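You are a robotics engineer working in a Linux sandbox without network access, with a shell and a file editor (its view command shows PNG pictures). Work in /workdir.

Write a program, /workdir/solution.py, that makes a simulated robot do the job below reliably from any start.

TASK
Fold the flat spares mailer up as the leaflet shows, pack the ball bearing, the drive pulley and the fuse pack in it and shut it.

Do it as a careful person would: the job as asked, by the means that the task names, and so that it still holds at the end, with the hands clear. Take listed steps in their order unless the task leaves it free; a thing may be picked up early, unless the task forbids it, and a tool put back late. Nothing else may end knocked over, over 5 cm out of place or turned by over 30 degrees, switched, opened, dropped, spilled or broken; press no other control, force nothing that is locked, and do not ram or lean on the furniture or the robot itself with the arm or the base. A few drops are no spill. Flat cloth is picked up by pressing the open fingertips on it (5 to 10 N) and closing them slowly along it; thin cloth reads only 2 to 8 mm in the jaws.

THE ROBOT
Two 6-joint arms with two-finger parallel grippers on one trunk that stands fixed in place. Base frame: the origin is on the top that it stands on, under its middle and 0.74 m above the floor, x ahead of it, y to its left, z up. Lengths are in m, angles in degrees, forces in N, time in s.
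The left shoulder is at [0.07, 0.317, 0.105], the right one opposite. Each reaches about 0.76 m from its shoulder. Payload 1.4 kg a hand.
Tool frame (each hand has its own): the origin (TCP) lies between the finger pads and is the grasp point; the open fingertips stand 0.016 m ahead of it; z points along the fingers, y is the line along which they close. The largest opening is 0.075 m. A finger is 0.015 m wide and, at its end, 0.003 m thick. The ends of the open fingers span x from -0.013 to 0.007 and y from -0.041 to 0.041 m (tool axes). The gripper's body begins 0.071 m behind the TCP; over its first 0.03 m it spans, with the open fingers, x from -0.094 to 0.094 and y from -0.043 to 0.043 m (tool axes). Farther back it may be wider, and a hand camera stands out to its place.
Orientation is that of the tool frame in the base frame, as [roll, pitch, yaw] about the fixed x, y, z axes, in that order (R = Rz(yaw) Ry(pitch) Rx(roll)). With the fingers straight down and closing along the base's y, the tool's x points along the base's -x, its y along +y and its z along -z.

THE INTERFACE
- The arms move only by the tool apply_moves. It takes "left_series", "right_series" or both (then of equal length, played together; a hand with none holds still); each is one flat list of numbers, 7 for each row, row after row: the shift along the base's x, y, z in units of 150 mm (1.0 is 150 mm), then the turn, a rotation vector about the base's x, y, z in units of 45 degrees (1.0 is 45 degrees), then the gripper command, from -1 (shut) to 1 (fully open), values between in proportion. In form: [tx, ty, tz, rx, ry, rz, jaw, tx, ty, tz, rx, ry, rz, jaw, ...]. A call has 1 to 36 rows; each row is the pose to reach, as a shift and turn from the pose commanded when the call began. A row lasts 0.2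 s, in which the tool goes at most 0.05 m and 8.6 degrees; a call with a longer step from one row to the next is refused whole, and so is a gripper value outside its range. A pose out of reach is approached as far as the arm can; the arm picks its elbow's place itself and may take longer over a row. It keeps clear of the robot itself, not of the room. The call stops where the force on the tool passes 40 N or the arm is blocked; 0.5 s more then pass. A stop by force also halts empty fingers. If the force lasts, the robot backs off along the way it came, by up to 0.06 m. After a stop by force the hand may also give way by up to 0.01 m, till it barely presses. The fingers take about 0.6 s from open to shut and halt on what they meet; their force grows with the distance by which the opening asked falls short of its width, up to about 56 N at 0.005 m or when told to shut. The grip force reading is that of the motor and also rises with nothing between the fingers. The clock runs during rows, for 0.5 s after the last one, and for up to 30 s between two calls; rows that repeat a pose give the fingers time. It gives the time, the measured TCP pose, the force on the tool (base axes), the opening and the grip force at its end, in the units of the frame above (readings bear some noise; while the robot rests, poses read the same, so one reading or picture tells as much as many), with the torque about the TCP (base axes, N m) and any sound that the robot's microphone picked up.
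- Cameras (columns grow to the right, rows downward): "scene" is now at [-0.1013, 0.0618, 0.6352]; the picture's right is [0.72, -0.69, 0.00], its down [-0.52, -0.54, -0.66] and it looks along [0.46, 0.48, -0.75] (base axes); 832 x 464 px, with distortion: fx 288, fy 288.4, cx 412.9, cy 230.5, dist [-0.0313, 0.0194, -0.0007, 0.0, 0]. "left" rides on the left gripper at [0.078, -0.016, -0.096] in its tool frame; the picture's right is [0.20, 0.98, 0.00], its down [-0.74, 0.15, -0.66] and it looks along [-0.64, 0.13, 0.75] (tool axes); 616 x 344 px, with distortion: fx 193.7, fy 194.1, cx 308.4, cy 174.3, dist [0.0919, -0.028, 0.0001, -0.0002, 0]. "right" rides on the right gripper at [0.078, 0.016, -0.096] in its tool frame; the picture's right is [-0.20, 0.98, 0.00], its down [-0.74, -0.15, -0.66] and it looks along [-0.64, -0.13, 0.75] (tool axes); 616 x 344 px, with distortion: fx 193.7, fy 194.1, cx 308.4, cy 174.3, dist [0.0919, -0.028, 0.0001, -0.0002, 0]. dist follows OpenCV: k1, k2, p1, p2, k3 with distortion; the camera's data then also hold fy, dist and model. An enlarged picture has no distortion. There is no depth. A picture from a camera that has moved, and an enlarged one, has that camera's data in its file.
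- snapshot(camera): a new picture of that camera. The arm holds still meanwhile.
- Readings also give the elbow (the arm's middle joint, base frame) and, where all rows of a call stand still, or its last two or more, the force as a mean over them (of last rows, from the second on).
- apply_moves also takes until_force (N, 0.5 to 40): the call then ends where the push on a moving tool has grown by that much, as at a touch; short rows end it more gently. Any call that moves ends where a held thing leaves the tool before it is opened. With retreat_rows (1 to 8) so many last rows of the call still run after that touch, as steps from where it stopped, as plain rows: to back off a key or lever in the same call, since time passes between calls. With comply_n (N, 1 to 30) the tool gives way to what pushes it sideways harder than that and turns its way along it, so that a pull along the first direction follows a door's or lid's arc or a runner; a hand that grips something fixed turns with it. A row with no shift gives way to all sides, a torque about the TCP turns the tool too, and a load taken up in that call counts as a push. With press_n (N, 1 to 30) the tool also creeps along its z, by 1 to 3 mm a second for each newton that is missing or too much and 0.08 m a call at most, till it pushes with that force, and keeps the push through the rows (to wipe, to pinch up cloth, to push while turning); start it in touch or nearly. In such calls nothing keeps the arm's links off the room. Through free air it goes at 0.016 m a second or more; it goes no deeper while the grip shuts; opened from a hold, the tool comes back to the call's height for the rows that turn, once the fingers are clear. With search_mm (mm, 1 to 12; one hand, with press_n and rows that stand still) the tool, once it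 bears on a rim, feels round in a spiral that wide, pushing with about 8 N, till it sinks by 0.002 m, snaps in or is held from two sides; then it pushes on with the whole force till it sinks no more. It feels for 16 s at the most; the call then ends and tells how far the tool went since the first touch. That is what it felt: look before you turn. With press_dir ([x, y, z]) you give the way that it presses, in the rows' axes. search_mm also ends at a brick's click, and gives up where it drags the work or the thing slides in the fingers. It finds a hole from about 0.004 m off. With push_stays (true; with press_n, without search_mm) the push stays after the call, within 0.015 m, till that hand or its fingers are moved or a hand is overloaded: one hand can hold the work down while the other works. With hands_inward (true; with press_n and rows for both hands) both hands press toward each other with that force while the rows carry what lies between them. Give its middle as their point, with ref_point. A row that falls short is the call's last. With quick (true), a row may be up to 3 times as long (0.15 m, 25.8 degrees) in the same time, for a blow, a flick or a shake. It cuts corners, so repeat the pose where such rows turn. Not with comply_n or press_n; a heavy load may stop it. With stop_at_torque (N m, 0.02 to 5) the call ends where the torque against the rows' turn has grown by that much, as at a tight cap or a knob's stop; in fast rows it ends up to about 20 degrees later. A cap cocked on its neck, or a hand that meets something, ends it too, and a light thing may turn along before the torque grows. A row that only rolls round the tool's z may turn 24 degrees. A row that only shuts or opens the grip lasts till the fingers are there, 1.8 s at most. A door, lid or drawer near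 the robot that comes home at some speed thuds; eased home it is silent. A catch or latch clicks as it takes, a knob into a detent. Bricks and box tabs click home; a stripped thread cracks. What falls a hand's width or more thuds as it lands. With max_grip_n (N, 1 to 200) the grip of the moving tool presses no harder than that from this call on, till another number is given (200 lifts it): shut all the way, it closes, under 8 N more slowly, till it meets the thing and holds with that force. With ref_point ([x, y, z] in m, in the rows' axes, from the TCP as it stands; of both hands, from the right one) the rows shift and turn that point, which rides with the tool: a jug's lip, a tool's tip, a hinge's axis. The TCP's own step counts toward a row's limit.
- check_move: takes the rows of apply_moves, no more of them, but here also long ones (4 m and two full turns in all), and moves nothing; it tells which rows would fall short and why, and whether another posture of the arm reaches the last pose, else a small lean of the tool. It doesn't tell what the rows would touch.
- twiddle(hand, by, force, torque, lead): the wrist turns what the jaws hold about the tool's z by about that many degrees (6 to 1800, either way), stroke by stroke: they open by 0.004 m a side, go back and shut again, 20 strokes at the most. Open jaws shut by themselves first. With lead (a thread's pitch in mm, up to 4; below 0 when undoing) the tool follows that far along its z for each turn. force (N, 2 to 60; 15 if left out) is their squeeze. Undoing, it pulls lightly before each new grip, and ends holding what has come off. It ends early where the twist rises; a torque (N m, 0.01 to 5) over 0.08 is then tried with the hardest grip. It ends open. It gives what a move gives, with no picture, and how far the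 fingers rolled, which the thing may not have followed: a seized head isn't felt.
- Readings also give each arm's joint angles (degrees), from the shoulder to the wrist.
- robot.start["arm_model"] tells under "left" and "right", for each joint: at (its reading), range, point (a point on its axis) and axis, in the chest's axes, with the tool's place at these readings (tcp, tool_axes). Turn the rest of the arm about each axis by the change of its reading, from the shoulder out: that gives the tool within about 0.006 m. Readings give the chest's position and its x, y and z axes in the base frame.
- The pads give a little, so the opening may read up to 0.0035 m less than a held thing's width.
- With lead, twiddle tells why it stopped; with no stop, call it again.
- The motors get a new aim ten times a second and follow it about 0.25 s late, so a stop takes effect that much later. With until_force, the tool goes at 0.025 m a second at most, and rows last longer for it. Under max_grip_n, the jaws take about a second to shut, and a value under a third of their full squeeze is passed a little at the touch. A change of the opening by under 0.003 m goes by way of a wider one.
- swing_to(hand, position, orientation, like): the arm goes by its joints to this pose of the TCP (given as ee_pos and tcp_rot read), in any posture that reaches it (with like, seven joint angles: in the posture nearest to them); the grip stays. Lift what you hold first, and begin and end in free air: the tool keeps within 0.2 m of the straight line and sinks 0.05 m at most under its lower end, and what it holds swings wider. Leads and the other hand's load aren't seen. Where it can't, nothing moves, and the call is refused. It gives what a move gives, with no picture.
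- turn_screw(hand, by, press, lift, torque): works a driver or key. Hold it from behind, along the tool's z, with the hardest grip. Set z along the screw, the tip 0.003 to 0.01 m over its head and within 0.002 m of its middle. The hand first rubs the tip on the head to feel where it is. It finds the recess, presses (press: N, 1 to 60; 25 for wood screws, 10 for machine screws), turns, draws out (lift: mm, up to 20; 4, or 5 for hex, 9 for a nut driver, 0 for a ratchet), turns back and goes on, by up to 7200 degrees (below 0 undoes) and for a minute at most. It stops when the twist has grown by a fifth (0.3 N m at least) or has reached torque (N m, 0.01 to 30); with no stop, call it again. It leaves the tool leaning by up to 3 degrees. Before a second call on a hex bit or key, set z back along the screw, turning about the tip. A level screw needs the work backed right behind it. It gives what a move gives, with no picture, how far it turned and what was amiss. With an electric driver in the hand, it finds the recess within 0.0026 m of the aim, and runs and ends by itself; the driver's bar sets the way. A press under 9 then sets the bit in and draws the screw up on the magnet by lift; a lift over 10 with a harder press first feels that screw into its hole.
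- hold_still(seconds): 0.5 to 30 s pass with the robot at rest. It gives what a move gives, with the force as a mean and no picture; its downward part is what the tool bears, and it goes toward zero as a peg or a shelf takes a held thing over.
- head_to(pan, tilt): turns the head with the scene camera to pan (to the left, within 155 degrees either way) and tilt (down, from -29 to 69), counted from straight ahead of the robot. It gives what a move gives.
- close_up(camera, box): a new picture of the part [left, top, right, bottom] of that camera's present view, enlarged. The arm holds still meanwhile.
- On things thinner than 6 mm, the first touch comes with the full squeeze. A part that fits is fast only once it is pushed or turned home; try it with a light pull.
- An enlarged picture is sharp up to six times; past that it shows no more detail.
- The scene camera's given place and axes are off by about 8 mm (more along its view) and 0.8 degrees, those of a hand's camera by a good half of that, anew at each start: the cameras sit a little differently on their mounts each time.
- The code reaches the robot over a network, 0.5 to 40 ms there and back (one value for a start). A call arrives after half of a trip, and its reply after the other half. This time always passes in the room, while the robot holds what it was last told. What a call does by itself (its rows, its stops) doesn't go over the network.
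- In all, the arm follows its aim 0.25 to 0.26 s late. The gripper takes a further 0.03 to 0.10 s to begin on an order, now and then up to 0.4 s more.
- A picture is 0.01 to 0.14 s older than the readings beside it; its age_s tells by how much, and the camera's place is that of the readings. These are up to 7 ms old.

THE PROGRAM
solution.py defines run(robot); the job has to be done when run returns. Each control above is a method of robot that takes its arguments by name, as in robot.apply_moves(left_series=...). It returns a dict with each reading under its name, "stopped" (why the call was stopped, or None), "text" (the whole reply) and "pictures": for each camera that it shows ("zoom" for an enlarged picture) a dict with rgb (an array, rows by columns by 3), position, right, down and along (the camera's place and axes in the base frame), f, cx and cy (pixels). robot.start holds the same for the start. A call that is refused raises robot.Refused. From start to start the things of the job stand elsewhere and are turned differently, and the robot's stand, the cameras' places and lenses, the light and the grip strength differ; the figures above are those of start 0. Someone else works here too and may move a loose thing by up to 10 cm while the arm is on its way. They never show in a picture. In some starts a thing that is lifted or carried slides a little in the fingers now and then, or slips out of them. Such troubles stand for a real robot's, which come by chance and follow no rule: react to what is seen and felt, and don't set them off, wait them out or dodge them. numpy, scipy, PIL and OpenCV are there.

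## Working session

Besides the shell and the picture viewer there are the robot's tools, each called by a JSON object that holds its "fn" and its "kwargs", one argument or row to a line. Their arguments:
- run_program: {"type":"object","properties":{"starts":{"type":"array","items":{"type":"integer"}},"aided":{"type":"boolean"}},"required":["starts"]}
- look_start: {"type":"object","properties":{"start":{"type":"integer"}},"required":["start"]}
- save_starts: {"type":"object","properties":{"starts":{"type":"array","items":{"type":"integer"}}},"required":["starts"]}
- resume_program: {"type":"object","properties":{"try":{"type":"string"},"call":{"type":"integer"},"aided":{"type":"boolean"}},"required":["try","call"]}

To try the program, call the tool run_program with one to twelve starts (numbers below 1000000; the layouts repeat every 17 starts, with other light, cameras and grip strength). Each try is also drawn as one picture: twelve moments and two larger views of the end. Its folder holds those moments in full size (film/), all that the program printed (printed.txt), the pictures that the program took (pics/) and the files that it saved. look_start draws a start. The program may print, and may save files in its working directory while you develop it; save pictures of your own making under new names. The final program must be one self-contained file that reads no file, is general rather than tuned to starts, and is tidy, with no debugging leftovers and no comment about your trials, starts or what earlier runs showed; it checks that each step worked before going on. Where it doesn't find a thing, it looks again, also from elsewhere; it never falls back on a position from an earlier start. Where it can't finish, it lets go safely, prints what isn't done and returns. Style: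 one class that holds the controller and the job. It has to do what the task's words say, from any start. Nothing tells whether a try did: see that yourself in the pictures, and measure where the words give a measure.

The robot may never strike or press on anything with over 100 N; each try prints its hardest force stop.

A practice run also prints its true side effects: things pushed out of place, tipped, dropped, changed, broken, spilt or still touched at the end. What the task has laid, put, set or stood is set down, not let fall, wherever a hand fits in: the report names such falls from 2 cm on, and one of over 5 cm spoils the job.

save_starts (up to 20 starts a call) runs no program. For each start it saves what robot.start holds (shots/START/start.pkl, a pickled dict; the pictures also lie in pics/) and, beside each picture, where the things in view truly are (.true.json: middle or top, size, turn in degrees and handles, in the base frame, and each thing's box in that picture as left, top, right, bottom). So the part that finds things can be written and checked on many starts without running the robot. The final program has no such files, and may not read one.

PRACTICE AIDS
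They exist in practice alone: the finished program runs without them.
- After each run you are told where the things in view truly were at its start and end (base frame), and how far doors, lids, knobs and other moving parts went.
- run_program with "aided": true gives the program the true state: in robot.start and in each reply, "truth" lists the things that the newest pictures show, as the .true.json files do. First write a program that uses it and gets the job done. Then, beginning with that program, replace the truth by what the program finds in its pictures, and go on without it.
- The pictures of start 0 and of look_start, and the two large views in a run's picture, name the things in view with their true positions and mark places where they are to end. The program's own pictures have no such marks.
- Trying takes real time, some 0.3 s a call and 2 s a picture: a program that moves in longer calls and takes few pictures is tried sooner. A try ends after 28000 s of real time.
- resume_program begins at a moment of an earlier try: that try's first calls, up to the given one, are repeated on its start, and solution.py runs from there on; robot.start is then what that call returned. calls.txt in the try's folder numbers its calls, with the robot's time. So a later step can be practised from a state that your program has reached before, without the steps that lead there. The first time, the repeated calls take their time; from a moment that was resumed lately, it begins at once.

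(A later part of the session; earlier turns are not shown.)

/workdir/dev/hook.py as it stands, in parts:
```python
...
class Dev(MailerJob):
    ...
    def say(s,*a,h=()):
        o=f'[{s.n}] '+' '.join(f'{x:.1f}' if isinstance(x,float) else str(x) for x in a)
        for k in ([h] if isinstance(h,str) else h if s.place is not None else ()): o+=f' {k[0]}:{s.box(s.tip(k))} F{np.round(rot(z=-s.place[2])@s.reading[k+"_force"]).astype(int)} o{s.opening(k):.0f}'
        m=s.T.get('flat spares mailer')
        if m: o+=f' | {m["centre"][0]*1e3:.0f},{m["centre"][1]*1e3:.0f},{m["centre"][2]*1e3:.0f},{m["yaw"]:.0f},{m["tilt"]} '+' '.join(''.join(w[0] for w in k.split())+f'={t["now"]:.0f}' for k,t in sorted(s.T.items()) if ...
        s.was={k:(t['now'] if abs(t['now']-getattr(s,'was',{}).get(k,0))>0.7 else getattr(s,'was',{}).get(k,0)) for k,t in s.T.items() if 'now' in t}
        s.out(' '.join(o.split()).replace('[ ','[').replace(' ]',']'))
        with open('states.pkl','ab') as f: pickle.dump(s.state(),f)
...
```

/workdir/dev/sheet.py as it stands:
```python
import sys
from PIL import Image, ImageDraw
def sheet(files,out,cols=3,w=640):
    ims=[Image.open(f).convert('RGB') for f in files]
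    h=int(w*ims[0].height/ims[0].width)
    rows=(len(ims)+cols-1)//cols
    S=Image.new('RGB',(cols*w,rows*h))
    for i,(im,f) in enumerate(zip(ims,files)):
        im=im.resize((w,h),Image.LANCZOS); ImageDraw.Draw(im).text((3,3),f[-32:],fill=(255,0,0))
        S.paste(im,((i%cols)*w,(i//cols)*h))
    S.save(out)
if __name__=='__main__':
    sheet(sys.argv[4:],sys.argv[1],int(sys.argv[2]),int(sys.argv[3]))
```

{"fn": "run_program", "kwargs": {
  "starts": [0,1,6,10],
  "aided": true
}}

```text
start 0: the program ran to its end; ended at 454 s after 215 calls; force stops 0; side effects: none; picture: runs/076_start0/film.png
truly, at the start (base frame, m): flat spares mailer middle [0.2, 0.208, 0.002], turned 95.0 degrees; ball bearing middle [0.303, 0.433, 0.009], turned 164.0 degrees; flat spares mailer inside top [0.198, 0.208, 0.003], turned 95.0 degrees; drive pulley middle [0.269, 0.004, 0.009], turned 158.0 degrees; fuse pack middle [0.357, 0.532, 0.009], turned -174.0 degrees; leaflet middle [-0.041, 0.591, 0.133], turned 78.0 degrees; flat spares mailer right side middle [0.19, 0.323, 0.002], turned to 0.0 degrees (shut 90.0, open 0.0); flat spares mailer right back ear middle [0.098, 0.315, 0.002], turned to 0.0 degrees (shut 90.0, open 0.0); flat spares mailer right front ear middle [0.284, 0.331, 0.002], turned to -0.0 degrees (shut 90.0, open 0.0); flat spares mailer right lid wing middle [0.007, 0.297, 0.002], turned to 0.0 degrees (shut 90.0, open 0.0); flat spares mailer back wall middle [0.107, 0.2, 0.002], turned to -0.0 degrees (shut 90.0, open 0.0); flat spares mailer front wall middle [0.293, 0.216, 0.002], turned to -0.0 degrees (shut 90.0, open 0.0); flat spares mailer wall top middle [0.32, 0.218, 0.002], turned to -0.0 degrees (shut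 90.0, open 0.0); flat spares mailer inner wall middle [0.347, 0.221, 0.002], turned to -0.0 degrees (shut 90.0, open 0.0); flat spares mailer lid middle [0.019, 0.192, 0.002], turned to -0.0 degrees (shut 90.0, open 0.0); flat spares mailer left front ear middle [0.304, 0.101, 0.002], turned to -0.0 degrees (shut 90.0, open 0.0)
truly, at the end (base frame, m): flat spares mailer middle [0.292, 0.023, 0.002], turned -91.0 degrees; ball bearing middle [0.303, 0.433, 0.009], turned 164.0 degrees; flat spares mailer inside top [0.293, 0.023, 0.003], turned -91.0 degrees; drive pulley middle [0.059, -0.11, 0.009], turned 119.0 degrees; fuse pack middle [0.357, 0.532, 0.009], turned -174.0 degrees; flat spares mailer left side middle [0.293, 0.123, 0.024], turned to 70.7 degrees (shut 90.0, open 0.0); flat spares mailer left front ear middle [0.199, 0.129, 0.022], turned to -12.0 degrees (shut 90.0, open 0.0); flat spares mailer left back ear middle [0.385, 0.127, 0.022], turned to -12.0 degrees (shut 90.0, open 0.0); flat spares mailer right front ear middle [0.201, -0.087, 0.023], turned to -35.6 degrees (shut 90.0, open 0.0); flat spares mailer right side middle [0.29, -0.072, 0.026], turned to 82.6 degrees (shut 90.0, open 0.0); flat spares mailer right back ear middle [0.356, -0.046, 0.029], turned to 92.0 degrees (shut 90.0, open 0.0); flat spares mailer left lid wing middle [0.477, 0.126, 0.002], turned to 0.5 degrees (shut 90.0, open 0.0); flat spares mailer front wall middle [0.198, 0.024, 0.002], turned to 0.2 degrees (shut 90.0, open 0.0); flat spares mailer wall top middle [0.171, 0.025, 0.002], turned to 0.0 degrees (shut 90.0, open 0.0); flat spares mailer right lid wing middle [0.475, -0.084, 0.002], turned to 0.3 degrees (shut 90.0, open 0.0); flat spares mailer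 inner wall middle [0.144, 0.025, 0.002], turned to -0.0 degrees (shut 90.0, open 0.0)
truly, parts that move: flat spares mailer right side turns from 90 (shut) to 0 (open) degrees: 0 at the start, 0 to 158.5 on the way, 82.6 at the end; flat spares mailer right back ear turns from 90 (shut) to 0 (open) degrees: 0 at the start, -71 to 154.9 on the way, 92 at the end; flat spares mailer right front ear turns from 90 (shut) to 0 (open) degrees: -0 at the start, -71 to 0.1 on the way, -35.6 at the end; flat spares mailer right lid wing turns from 90 (shut) to 0 (open) degrees: 0 at the start, 0 to 0.3 on the way, 0.3 at the end; flat spares mailer back wall turns from 90 (shut) to 0 (open) degrees: -0 at the start, -0.9 to 0.2 on the way, 0 at the end; flat spares mailer front wall turns from 90 (shut) to 0 (open) degrees: -0 at the start, -0 to 0.3 on the way, 0.2 at the end; flat spares mailer wall top turns from 90 (shut) to 0 (open) degrees: -0 at the start, -0 to 0.1 on the way, 0 at the end; flat spares mailer inner wall turns from 90 (shut) to 0 (open) degrees: -0 at the start, -0 to -0 on the way, -0 at the end
A step was cut short: the right hand cannot reach [ 170. -103.   68.]
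again 205 ['right front ear']
A step was cut short: the right hand cannot reach [169. -97.  68.]
again 210 ['right front ear']
A step was cut short: the right hand cannot reach [169. -95.  68.]
FAILED 215 the right front ear does not stay folded

start 1: the program ran to its end; ended at 481 s after 234 calls; force stops 0; side effects: none; picture: runs/076_start1/film.png
truly, at the start (base frame, m): flat spares mailer middle [0.145, -0.132, 0.002], turned 98.0 degrees; ball bearing middle [0.367, 0.086, 0.009], turned -63.0 degrees; flat spares mailer inside top [0.143, -0.132, 0.003], turned 98.0 degrees; drive pulley middle [0.378, -0.23, 0.009], turned -45.0 degrees; fuse pack middle [0.344, 0.182, 0.009], turned -97.0 degrees; flat spares mailer left front ear middle [0.255, -0.233, 0.002], turned to -0.0 degrees (shut 90.0, open 0.0); flat spares mailer inner wall middle [0.291, -0.111, 0.002], turned to -0.0 degrees (shut 90.0, open 0.0); flat spares mailer wall top middle [0.264, -0.115, 0.002], turned to -0.0 degrees (shut 90.0, open 0.0); flat spares mailer front wall middle [0.237, -0.119, 0.002], turned to -0.0 degrees (shut 90.0, open 0.0); flat spares mailer left side middle [0.161, -0.246, 0.002], turned to 0.0 degrees (shut 90.0, open 0.0); flat spares mailer left back ear middle [0.069, -0.259, 0.002], turned to 0.0 degrees (shut 90.0, open 0.0); flat spares mailer right front ear middle [0.223, -0.004, 0.002], turned to -0.0 degrees (shut 90.0, open 0.0); flat spares mailer back wall middle [0.052, -0.145, 0.002], turned to -0.0 degrees (shut 90.0, open 0.0); flat spares mailer right side middle [0.129, -0.017, 0.002], turned to 0.0 degrees (shut 90.0, open 0.0); flat spares mailer left lid wing middle [-0.023, -0.261, 0.002], turned to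 0.0 degrees (shut 90.0, open 0.0)
truly, at the end (base frame, m): flat spares mailer middle [0.281, 0.029, 0.002], turned -90.0 degrees; ball bearing middle [0.232, 0.373, 0.009], turned -43.0 degrees; flat spares mailer inside top [0.283, 0.029, 0.003], turned -90.0 degrees; drive pulley middle [0.029, -0.484, 0.009], turned -127.0 degrees; fuse pack middle [0.086, 0.187, 0.009], turned -5.0 degrees; flat spares mailer left side middle [0.282, 0.127, 0.025], turned to 72.9 degrees (shut 90.0, open 0.0); flat spares mailer left front ear middle [0.188, 0.135, 0.022], turned to -14.7 degrees (shut 90.0, open 0.0); flat spares mailer left back ear middle [0.373, 0.134, 0.022], turned to -15.9 degrees (shut 90.0, open 0.0); flat spares mailer right front ear middle [0.192, -0.083, 0.023], turned to -37.7 degrees (shut 90.0, open 0.0); flat spares mailer right side middle [0.281, -0.066, 0.026], turned to 82.8 degrees (shut 90.0, open 0.0); flat spares mailer right back ear middle [0.346, -0.039, 0.029], turned to 92.5 degrees (shut 90.0, open 0.0); flat spares mailer left lid wing middle [0.466, 0.133, 0.002], turned to 0.3 degrees (shut 90.0, open 0.0); flat spares mailer front wall middle [0.188, 0.029, 0.002], turned to 0.2 degrees (shut 90.0, open 0.0); flat spares mailer right lid wing middle [0.465, -0.077, 0.002], turned to 0.3 degrees (shut 90.0, open 0.0); flat spares mailer wall top middle [0.161, 0.029, 0.002], turned to -0.1 degrees (shut 90.0, open 0.0); flat spares mailer back wall middle [0.375, 0.028, 0.002], turned to 0.1 degrees (shut 90.0, open 0.0)
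truly, parts that move: flat spares mailer left front ear turns from 90 (shut) to 0 (open) degrees: -0 at the start, -45.8 to 0.2 on the way, -14.7 at the end; flat spares mailer inner wall turns from 90 (shut) to 0 (open) degrees: -0 at the start, -0 to 0.1 on the way, 0.1 at the end; flat spares mailer wall top turns from 90 (shut) to 0 (open) degrees: -0 at the start, -0.1 to -0 on the way, -0.1 at the end; flat spares mailer front wall turns from 90 (shut) to 0 (open) degrees: -0 at the start, -0 to 0.2 on the way, 0.2 at the end; flat spares mailer left side turns from 90 (shut) to 0 (open) degrees: 0 at the start, 0 to 151.1 on the way, 72.9 at the end; flat spares mailer left back ear turns from 90 (shut) to 0 (open) degrees: 0 at the start, -45.8 to 0.3 on the way, -15.9 at the end; flat spares mailer right front ear turns from 90 (shut) to 0 (open) degrees: -0 at the start, -72.4 to 0.2 on the way, -37.7 at the end; flat spares mailer back wall turns from 90 (shut) to 0 (open) degrees: -0 at the start, -0.8 to 0.2 on the way, 0.1 at the end
A step was cut short: the right hand cannot reach [ 164. -108.   68.]
again 224 ['right front ear']
A step was cut short: the right hand cannot reach [ 161. -101.   68.]
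again 229 ['right front ear']
A step was cut short: the right hand cannot reach [158. -96.  68.]
FAILED 234 the right front ear does not stay folded

start 6: the program ran to its end; ended at 61 s after 48 calls; force stops 0; side effects: kit fuses is still touched; picture: runs/076_start6/film.png
truly, at the start (base frame, m): flat spares mailer middle [0.229, -0.296, 0.002], turned 169.0 degrees; ball bearing middle [0.02, -0.149, 0.009], turned 140.0 degrees; flat spares mailer inside top [0.228, -0.298, 0.003], turned 169.0 degrees; drive pulley middle [0.343, -0.527, 0.009], turned 26.0 degrees; fuse pack middle [0.253, -0.021, 0.009], turned -166.0 degrees; flat spares mailer left side middle [0.342, -0.318, 0.002], turned to 0.0 degrees (shut 90.0, open 0.0); flat spares mailer left front ear middle [0.36, -0.225, 0.002], turned to -0.0 degrees (shut 90.0, open 0.0); flat spares mailer left back ear middle [0.324, -0.409, 0.002], turned to 0.0 degrees (shut 90.0, open 0.0); flat spares mailer front wall middle [0.247, -0.204, 0.002], turned to -0.0 degrees (shut 90.0, open 0.0); flat spares mailer wall top middle [0.252, -0.178, 0.002], turned to -0.0 degrees (shut 90.0, open 0.0); flat spares mailer inner wall middle [0.257, -0.151, 0.002], turned to 0.0 degrees (shut 90.0, open 0.0); flat spares mailer back wall middle [0.211, -0.388, 0.002], turned to -0.0 degrees (shut 90.0, open 0.0); flat spares mailer left lid wing middle [0.297, -0.497, 0.002], turned to 0.0 degrees (shut 90.0, open 0.0); flat spares mailer lid middle [0.194, -0.474, 0.002], turned to -0.0 degrees (shut 90.0, open 0.0); flat spares mailer right side middle [0.115, -0.274, 0.002], turned to 0.0 degrees (shut 90.0, open 0.0); flat spares mailer right front ear middle [0.134, -0.181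, 0.002], turned to -0.0 degrees (shut 90.0, open 0.0)
truly, at the end (base frame, m): flat spares mailer middle [0.229, -0.296, 0.002], turned 169.0 degrees; ball bearing middle [0.02, -0.149, 0.009], turned 140.0 degrees; flat spares mailer inside top [0.228, -0.298, 0.003], turned 169.0 degrees; drive pulley middle [0.061, -0.527, 0.009], turned -13.0 degrees; fuse pack middle [0.096, -0.025, 0.063], turned -164.0 degrees; flat spares mailer right front ear middle [0.134, -0.181, 0.002], turned to -0.0 degrees (shut 90.0, open 0.0); flat spares mailer inner wall middle [0.257, -0.151, 0.002], turned to 0.0 degrees (shut 90.0, open 0.0); flat spares mailer wall top middle [0.252, -0.178, 0.002], turned to -0.0 degrees (shut 90.0, open 0.0); flat spares mailer front wall middle [0.247, -0.204, 0.002], turned to -0.0 degrees (shut 90.0, open 0.0); flat spares mailer right side middle [0.115, -0.274, 0.002], turned to 0.0 degrees (shut 90.0, open 0.0); leaflet middle [-0.161, 0.136, 0.133], turned 91.0 degrees; flat spares mailer left front ear middle [0.36, -0.225, 0.002], turned to -0.0 degrees (shut 90.0, open 0.0); flat spares mailer right back ear middle [0.098, -0.365, 0.002], turned to 0.0 degrees (shut 90.0, open 0.0); flat spares mailer back wall middle [0.211, -0.388, 0.002], turned to -0.0 degrees (shut 90.0, open 0.0); flat spares mailer left side middle [0.342, -0.318, 0.002], turned to 0.0 degrees (shut 90.0, open 0.0); flat spares mailer right lid wing middle [0.09, -0.457, 0.002], turned to 0.0 degrees (shut 90.0, open 0.0)
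truly, parts that move: flat spares mailer left side turns from 90 (shut) to 0 (open) degrees: 0 at the start, 0 to 0 on the way, 0 at the end; flat spares mailer left front ear turns from 90 (shut) to 0 (open) degrees: -0 at the start, -0 to -0 on the way, -0 at the end; flat spares mailer left back ear turns from 90 (shut) to 0 (open) degrees: 0 at the start, 0 to 0 on the way, 0 at the end; flat spares mailer front wall turns from 90 (shut) to 0 (open) degrees: -0 at the start, -0 to -0 on the way, -0 at the end; flat spares mailer wall top turns from 90 (shut) to 0 (open) degrees: -0 at the start, -0 to -0 on the way, -0 at the end; flat spares mailer inner wall turns from 90 (shut) to 0 (open) degrees: 0 at the start, 0 to 0 on the way, 0 at the end; flat spares mailer back wall turns from 90 (shut) to 0 (open) degrees: -0 at the start, -0 to -0 on the way, -0 at the end; flat spares mailer left lid wing turns from 90 (shut) to 0 (open) degrees: 0 at the start, 0 to 0 on the way, 0 at the end
A step was cut short: a hand fell short of its path
FAILED 48 a hand fell short of its path

start 10: the program ran to its end; ended at 975 s after 371 calls; force stops 0; side effects: none; picture: runs/076_start10/film.png
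truly, at the start (base frame, m): flat spares mailer middle [0.318, 0.157, 0.002], turned 172.0 degrees; ball bearing middle [0.511, 0.312, 0.009], turned -86.0 degrees; flat spares mailer inside top [0.317, 0.155, 0.003], turned 172.0 degrees; drive pulley middle [0.076, -0.081, 0.009], turned -47.0 degrees; fuse pack middle [0.422, 0.434, 0.009], turned -170.0 degrees; flat spares mailer inner wall middle [0.339, 0.303, 0.002], turned to 0.0 degrees (shut 90.0, open 0.0); flat spares mailer wall top middle [0.335, 0.277, 0.002], turned to -0.0 degrees (shut 90.0, open 0.0); flat spares mailer left front ear middle [0.446, 0.234, 0.002], turned to -0.0 degrees (shut 90.0, open 0.0); flat spares mailer front wall middle [0.331, 0.249, 0.002], turned to -0.0 degrees (shut 90.0, open 0.0); flat spares mailer left side middle [0.432, 0.14, 0.002], turned to 0.0 degrees (shut 90.0, open 0.0); flat spares mailer right front ear middle [0.217, 0.268, 0.002], turned to -0.0 degrees (shut 90.0, open 0.0); flat spares mailer lid flap middle [0.279, -0.105, 0.002], turned to 0.0 degrees (shut 90.0, open 0.0); flat spares mailer right side middle [0.203, 0.174, 0.002], turned to 0.0 degrees (shut 90.0, open 0.0); flat spares mailer left back ear middle [0.418, 0.049, 0.002], turned to 0.0 degrees (shut 90.0, open 0.0); flat spares mailer back wall middle [0.304, 0.065, 0.002], turned to -0.0 degrees (shut 90.0, open 0.0); flat spares mailer left lid wing middle [0.395, -0.04, 0.002], turned to 0.0 degrees (shut 90.0, open 0.0)
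truly, at the end (base frame, m): flat spares mailer middle [0.277, 0.012, 0.002], turned -90.0 degrees; ball bearing middle [0.259, 0.053, 0.012], turned -86.0 degrees; flat spares mailer inside top [0.278, 0.012, 0.003], turned -90.0 degrees; drive pulley middle [0.267, -0.03, 0.012], turned 173.0 degrees; fuse pack middle [0.422, 0.434, 0.009], turned -170.0 degrees; flat spares mailer left side middle [0.277, 0.103, 0.026], turned to 91.1 degrees (shut 90.0, open 0.0); flat spares mailer right side middle [0.276, -0.08, 0.026], turned to 88.9 degrees (shut 90.0, open 0.0); flat spares mailer left back ear middle [0.342, 0.075, 0.025], turned to 91.9 degrees (shut 90.0, open 0.0); flat spares mailer left lid wing middle [0.436, 0.098, 0.076], turned to 87.4 degrees (shut 90.0, open 0.0); flat spares mailer right front ear middle [0.21, -0.05, 0.026], turned to 89.6 degrees (shut 90.0, open 0.0); flat spares mailer right back ear middle [0.341, -0.054, 0.026], turned to 92.0 degrees (shut 90.0, open 0.0); flat spares mailer right lid wing middle [0.435, -0.077, 0.076], turned to 87.9 degrees (shut 90.0, open 0.0); flat spares mailer wall top middle [0.211, 0.012, 0.05], turned to 78.6 degrees (shut 90.0, open 0.0); flat spares mailer inner wall middle [0.215, 0.012, 0.027], turned to 100.4 degrees (shut 90.0, open 0.0); flat spares mailer front wall middle [0.207, 0.012, 0.026], turned to 89.5 degrees (shut 90.0, open 0.0); leaflet middle [0.312, 0.608, 0.133], turned 51.0 degrees
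truly, parts that move: flat spares mailer inner wall turns from 90 (shut) to 0 (open) degrees: 0 at the start, 0 to 137.1 on the way, 100.4 at the end; flat spares mailer wall top turns from 90 (shut) to 0 (open) degrees: -0 at the start, -0 to 80.8 on the way, 78.6 at the end; flat spares mailer left front ear turns from 90 (shut) to 0 (open) degrees: -0 at the start, -69.7 to 157.9 on the way, 89.6 at the end; flat spares mailer front wall turns from 90 (shut) to 0 (open) degrees: -0 at the start, -0 to 90.7 on the way, 89.5 at the end; flat spares mailer left side turns from 90 (shut) to 0 (open) degrees: 0 at the start, 0 to 158.1 on the way, 91.1 at the end; flat spares mailer right front ear turns from 90 (shut) to 0 (open) degrees: -0 at the start, -38 to 158.1 on the way, 89.6 at the end; flat spares mailer lid flap turns from 90 (shut) to 0 (open) degrees: 0 at the start, -2 to 137.5 on the way, 81.1 at the end; flat spares mailer right side turns from 90 (shut) to 0 (open) degrees: 0 at the start, 0 to 149.1 on the way, 88.9 at the end
A step was cut short: the left hand cannot reach [164. 117.  68.]
again 189 ['left front ear']
A step was cut short: a hand fell short of its path
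FAILED 371 the fuse pack is not to be seen
```

```bash
cd /workdir && cat > dev/sum.sh <<'E'
# sum.sh run [pattern]
for d in /workdir/runs/$1*; do echo "== $(basename $d)"; grep -E "TROUBLE|AGAIN|FAILED|leant|end t|recentre|thud${2:+|$2}" $d/say.txt | sed 's/np.float[36][24]//g;s/array//g;s/ | [-0-9].*//' | cut -c1-${W:-170} | uniq | head -${N:-14}; done
E
chmod +x dev/sum.sh; ls runs | tail -4; dev/sum.sh 076 "spot|pick|park|drag|calibrated"
```

```text
076_start0
076_start1
076_start10
076_start6
== 076_start0
[17] spot [280. 15. -90.]
[17] pick drive pulley [257.5 0.9 -7.5] 81.1 left 300 12
[26] park ((34.85664273046587), (52.0), (-116.0), 260)
[34] drag [205.1 -185.1 0.] 174.9
[46] drag [-3.4 -23.8 0.] -179.1
[58] drag [12.1 -3.8 0.] -132.4
[67] drag [-5.4 2.9 0.] -96.7
[77] drag [-7.2 9.4 0.] -70.9
[89] drag [-10.5 -17.2 0.] -30.1
[98] drag [1.6 -6.9 0.] -5.2
[108] drag [-1.9 -2.7 0.] -0.7
[108] dragged
[136] calibrated
[201] TROUBLE <lambda> the right hand cannot reach [170. -103. 68.]
== 076_start1
[17] spot [280. 15. -90.]
[17] pick drive pulley [353.5 -247.1 -7.5] 48.4 right 20 0
[26] park ((33.13500834792642), (36.0), (-476.0), 300)
[31] pick fuse pack [325. 160.8 82.4] 52.1 left 262.4 0
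[41] park ((32.37711805888525), (52.0), (128.0), 300)
[46] pick ball bearing [346.4 66. -352.5] 80.3 left 320 12
[56] park ((29.498415818605814), (224.0), (360.0), 340)
[64] drag [260.8 159.8 0.] 173.0
[72] drag [36.3 -14.7 0.] -173.8
[84] drag [19.5 -14.1 0.] -135.7
[96] drag [11.3 -7.5 0.] -96.2
[106] drag [11.1 -3.5 0.] -70.9
[118] drag [17.3 -19. 0.] -18.2
[128] drag [0.8 -6. 0.] -1.8
== 076_start10
[24] spot [280. 15. -90.]
[26] drag [29.7 -82.8 0.] 97.8
[38] drag [-9.7 -25.4 0.] 63.0
[50] drag [9.6 2. 0.] 7.7
[62] drag [-8.4 13.8 0.] 1.9
[71] drag [-0.3 2.9 0.] -0.4
[71] dragged
[99] calibrated
[185] TROUBLE <lambda> the left hand cannot reach [164. 117. 68.]
[189] AGAIN ['left front ear']
[295] recentre [-9.9 21.8 2.2]
[299] pick ball bearing [505.2 310.4 -30.] 107.7 left 0 24
[321] pick drive pulley [74.2 -85.1 127.5] 38.3 right 20 0
[327] TROUBLE put_in a hand fell short of its path
== 076_start6
[17] spot [280. 15. -90.]
[17] pick drive pulley [350.6 -518.2 37.5] 80.1 right 320 12
[28] park ((35.01378686149835), (48.0), (-544.0), 280)
[33] pick fuse pack [255.9 -14.2 14.8] 38.9 right 14.8 0
[46] park ((33.94397078343664), (-72.0), (-176.0), 20)
[47] TROUBLE park a hand fell short of its path
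[48] FAILED a hand fell short of its path l:[97.4 -583.5 104.] F[-1 0 0] o75 r:[187.6 -240.8 58.6] F[-1 -6 1] o39
[48] end t= 61.1
```

```bash
cd /workdir && grep -h ">>" runs/076_start6/say.txt runs/076_start10/say.txt | cut -c1-220; grep -h -E "^\[[0-9]+\] (-?[0-9]+,|over .:)" runs/076_start{0,1,10}/say.txt | grep -E "s=1[3-6]" | sed 's/|[^a-z]*/|/' | cut -c1-130; sed -n '/321\] pick/,$p' runs/076_start10/say.txt | sed 's/np.float[36][24]//g;s/array//g' | cut -c1-110; grep -h "ls=.*rs=" runs/076*/say.txt | grep obs | grep -v "e=" | cut -c1-100; python3 dev/sheet.py view/a.png 2 600 runs/076*/map.png
```

```text
  >>47 right hand out of reach, approached as far as the arm can: row 6 (row 6: the arm would meet the robot's body; short by 0.028 m and 0.0 degrees)
  >>48 right hand out of reach, approached as far as the arm can: row 1 (row 1: the arm would meet the robot's body; short by 0.012 m and 1.0 degrees)
  >>222 stopped in row 1 (right hand): the held thing left the tool; the commanded pose is now the measured one
  >>228 heard: click, click
  >>327 right hand out of reach, approached as far as the arm can: row 4 (row 4: the arm would meet the robot's body; short by 0.006 m and 0.0 degrees)
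[171] -132,1.6,1.5 F-6,0,11 138/-5 ;170 -133,1.5,1.1 F-9,0,13 142/-14 ;171 |lbe=-14 lfe=-14 ls=142
[172] over l:[-57.3 2.5 24.1] F[-5 1 12] o0 |lbe=-34 lfe=-34 ls=148
[185] 123,-0.4,-1.0 F13,1,12 140/-9 ;184 123,0.2,-1.2 F13,-0,15 145/-21 ;185 |rbe=-21 rfe=-21 rs=145
[186] over r:[63.4 0.6 15.7] F[9 1 11] o0 |rbe=-71 rfe=-71 rs=158
[192] -126,-2.1,1.0 F-8,-0,11 138/-6 ;191 -127,-2.1,1.1 F-11,-2,16 143/-16 ;192 |lbe=-16 lfe=-16 ls=143
[193] over l:[-60.8 -0.2 19.5] F[-7 0 11] o0 |lbe=-46 lfe=-46 ls=151
[204] 122,-2.3,-1.1 F12,-0,12 141/-11 ;203 122,-2.0,-1.2 F14,-1,16 145/-20 ;204 |rbe=-20 rfe=-20 rs=145
[205] over r:[64.1 -1.3 15.9] F[9 -1 12] o0 |rbe=-72 rfe=-72 rs=159
[135] -122,-1.6,-0.2 F-11,1,12 140/-8 ;134 -123,-1.6,-0.2 F-13,1,14 145/-22 ;135 |lbe=-22 lfe=-22 ls=145
[136] over l:[-63.5 0.2 15.3] F[-7 1 11] o0 |lbe=-70 lfe=-70 ls=158
[149] 126,-2.1,1.4 F9,2,11 138/-5 ;148 127,-2.2,1.6 F11,-1,15 143/-15 ;149 |rbe=-15 rfe=-15 rs=143
[150] over r:[61.2 -1.3 20.4] F[8 0 12] o0 |rbe=-38 rfe=-38 rs=149
[321] pick drive pulley [74.2 -85.1 127.5] 38.3 right 20 0 | 276,12,2,-90,0 ls=91
  (323) see drive pulley ((0.35617276234028444), ([ 60.9, -77.7, -7.5]))
  (326) see drive pulley ((0.6738023896988112), ([ 60.7, -77.6, 7.5]))
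  >>327 right hand out of reach, approached as far as the arm can: row 4 (row 4: the arm would meet the robot'
[327] TROUBLE put_in a hand fell short of its path | 276,12,2,-90,0
obs334 [266.4 12.9 -90. ] err[ 2.1 -0.1 -0.2] 219 0.99
  (335) see drive pulley
[335] pick drive pulley [60.7 -77.6 7.5] 41.3628 right 140 36 | 276,12,2,-90,0
  (337) see drive pulley ((0.43771062889045304), ([ 63.9, -83.6, 127.5]))
  (342) see drive pulley ((0.8565148103062026), ([ 65.8, -84.8, 142.5]))
[344] gripped [65.8 -84.8 142.5] [64.7 -84.6 2.9] 41.5 | 276,12,2,-90,0
  (350) see drive pulley ((3.9534562292719726), ([240.7, -21.3, 127.5]))
[350] slid 0.0 | 276,12,2,-90,0
obs354 [266.8 13.3 -90. ] err[ 2.2 0.2 -0.2] 215 1.00
  (355) see drive pulley ((2.053647434659923), ([257.1, -28.4, 382.5]))
[371] FAILED the fuse pack is not to be seen l:[-288.4 -22.9 105.6] F[1 4 1] o75 r:[313.9 -22.6 105.4] F[-2 5 
[371] end t= 974.7 | 277,12,2,-90,0
obs163 [274.7 18.8 -89.4] err[-1.2 -0.3 -0. ] 178 1.00 ls=14+1 rs=14+0
obs183 [267.7 13.5 -88.2] err[-1.4 0.3 0. ] 169 1.00 ls=11+3 rs=14+1
obs126 [265.5 12.1 -89.6] err[-1.5 -0.1 -0. ] 166 1.00 ls=12+3 rs=16-1
```

View /workdir/view/a.png

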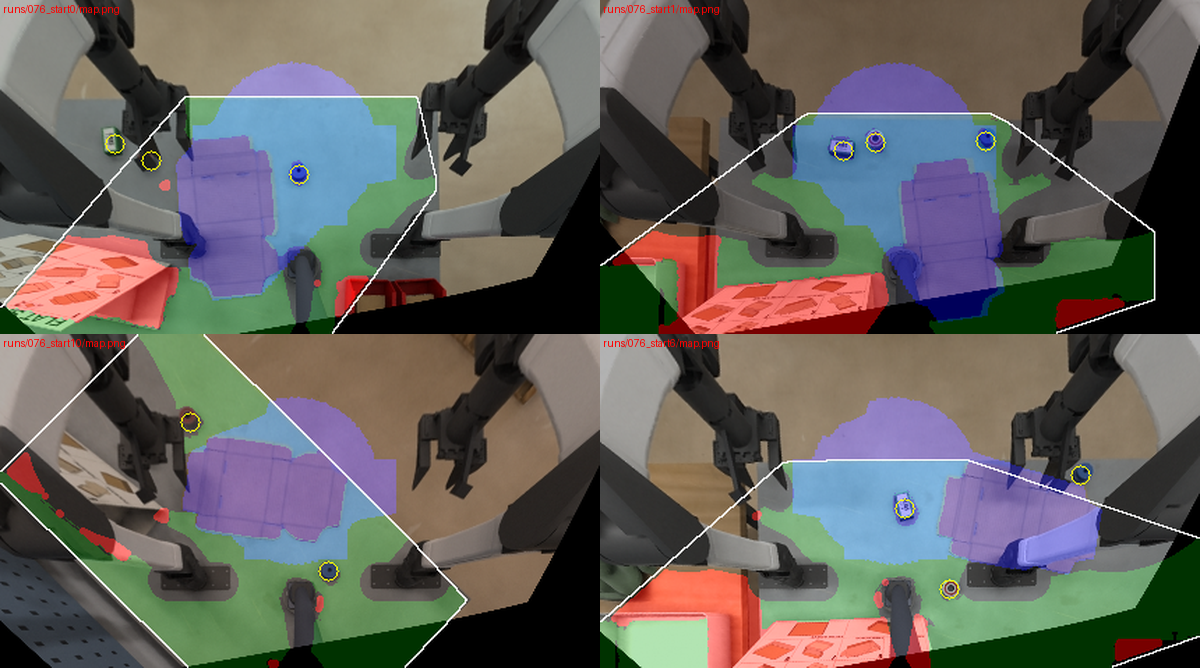

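```bash
cd /workdir && head -12 runs/076_start10/say.txt | sed 's/np.float[36][24]//g;s/array//g' | cut -c1-90; ls runs/076_start10/v0[012]*.png | xargs -n1 basename | tr '\n' ' '; sed -n 1,24p runs/076_start10/calls.txt | awk '{printf "%s:%s ",$1,$4}'
```

```text
  (9) see ball bearing ((0.1958994171259995), ([505.2, 310.4, -30. ]))
  (10) see drive pulley ((0.5414439164204841), ([ 74.2, -85.1, 127.5]))
[24] spot [280. 15. -90.] | 318,157,2,172,0
[24] cleared | 318,157,2,172,0
[26] drag [29.7 -82.8 0.] 97.8 | 318,157,2,172,0
  (28) sight left [-3.2 -1.4 -5.8 -1.6 0.9 -1.8] 172
  (29) sight right [-2.4 -0.8 -2.8 0.1 -1.1 -0.8] 245
[38] drag [-9.7 -25.4 0.] 63.0 | 311,80,2,-153,0
  (40) sight left [ 7. 10. 1.2 0.6 0.4 0.1] 169
  (41) sight right [ 7.5 1.5 9.1 -0.8 -0.4 -0.2] 228
[50] drag [9.6 2. 0.] 7.7 | 279,8,2,-98,0
  (52) sight left [ 6.9 -7.5 -8.3 0.4 0.8 0.8] 133
v006.png v007.png v008.png v009.png v010.png v012.png v014.png v017.png v021.png v024.png v025.png v026.png v028.png v029.png 1:apply_moves 2:swing_to 3:apply_moves 4:swing_to 5:head_to 6:snapshot 7:snapshot 8:close_up 9:close_up 10:close_up 11:head_to 12:snapshot 13:head_to 14:snapshot 15:apply_moves 16:head_to 17:snapshot 18:apply_moves 19:apply_moves 20:head_to 21:snapshot 22:apply_moves 23:head_to 24:snapshot 
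```

```bash
cd /workdir && python3 dev/sheet.py view/a.png 2 640 runs/076_start10/v012.png runs/076_start10/v017.png
```

```text
(no output)
```

View /workdir/view/a.png

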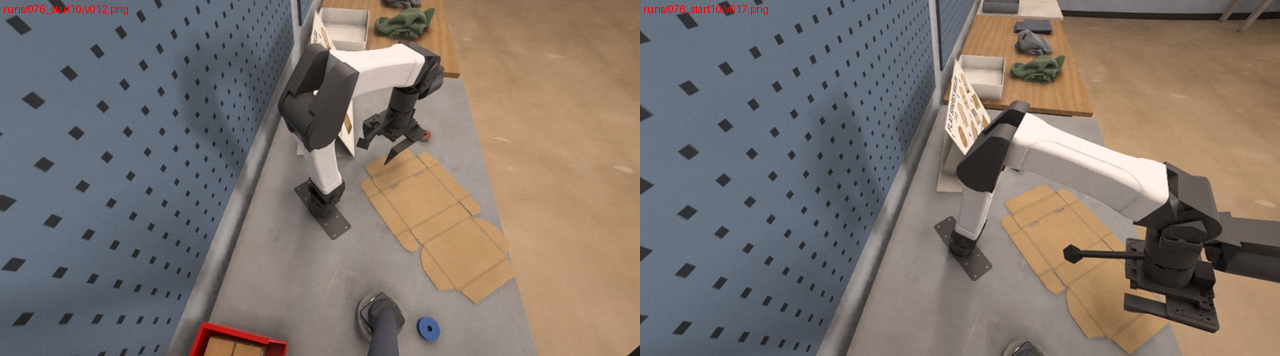

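```bash
cd /workdir; ls; wc -l src/* dev/*.py
```

```text
dev
pics
runs
shots
solution.py
src
start0
view
   338 src/a_head.py
   115 src/a_track.py
    93 src/a_view.py
   309 src/b_ctrl.py
   170 src/c_bench.py
    94 src/c_blank.py
   264 src/d_fold.py
   183 src/f_job.py
     4 dev/all.py
     6 dev/ang.py
    35 dev/cal1.py
    16 dev/cal2.py
    42 dev/cal3.py
    13 dev/cal4.py
    18 dev/cam.py
    45 dev/clr.py
    35 dev/dry.py
    14 dev/e1.py
    14 dev/e2.py
    22 dev/e3.py
    16 dev/e4.py
    10 dev/e5.py
    14 dev/e6.py
    13 dev/env.py
    27 dev/fit.py
    14 dev/fr.py
     9 dev/full.py
    93 dev/hook.py
    19 dev/lay.py
   165 dev/lib.py
    32 dev/margin.py
    10 dev/mk.py
    11 dev/o.py
    13 dev/sheet.py
    13 dev/t.py
    11 dev/t1.py
    10 dev/tr.py
    17 dev/tv.py
     7 dev/x.py
    16 dev/y.py
  2350 total
```

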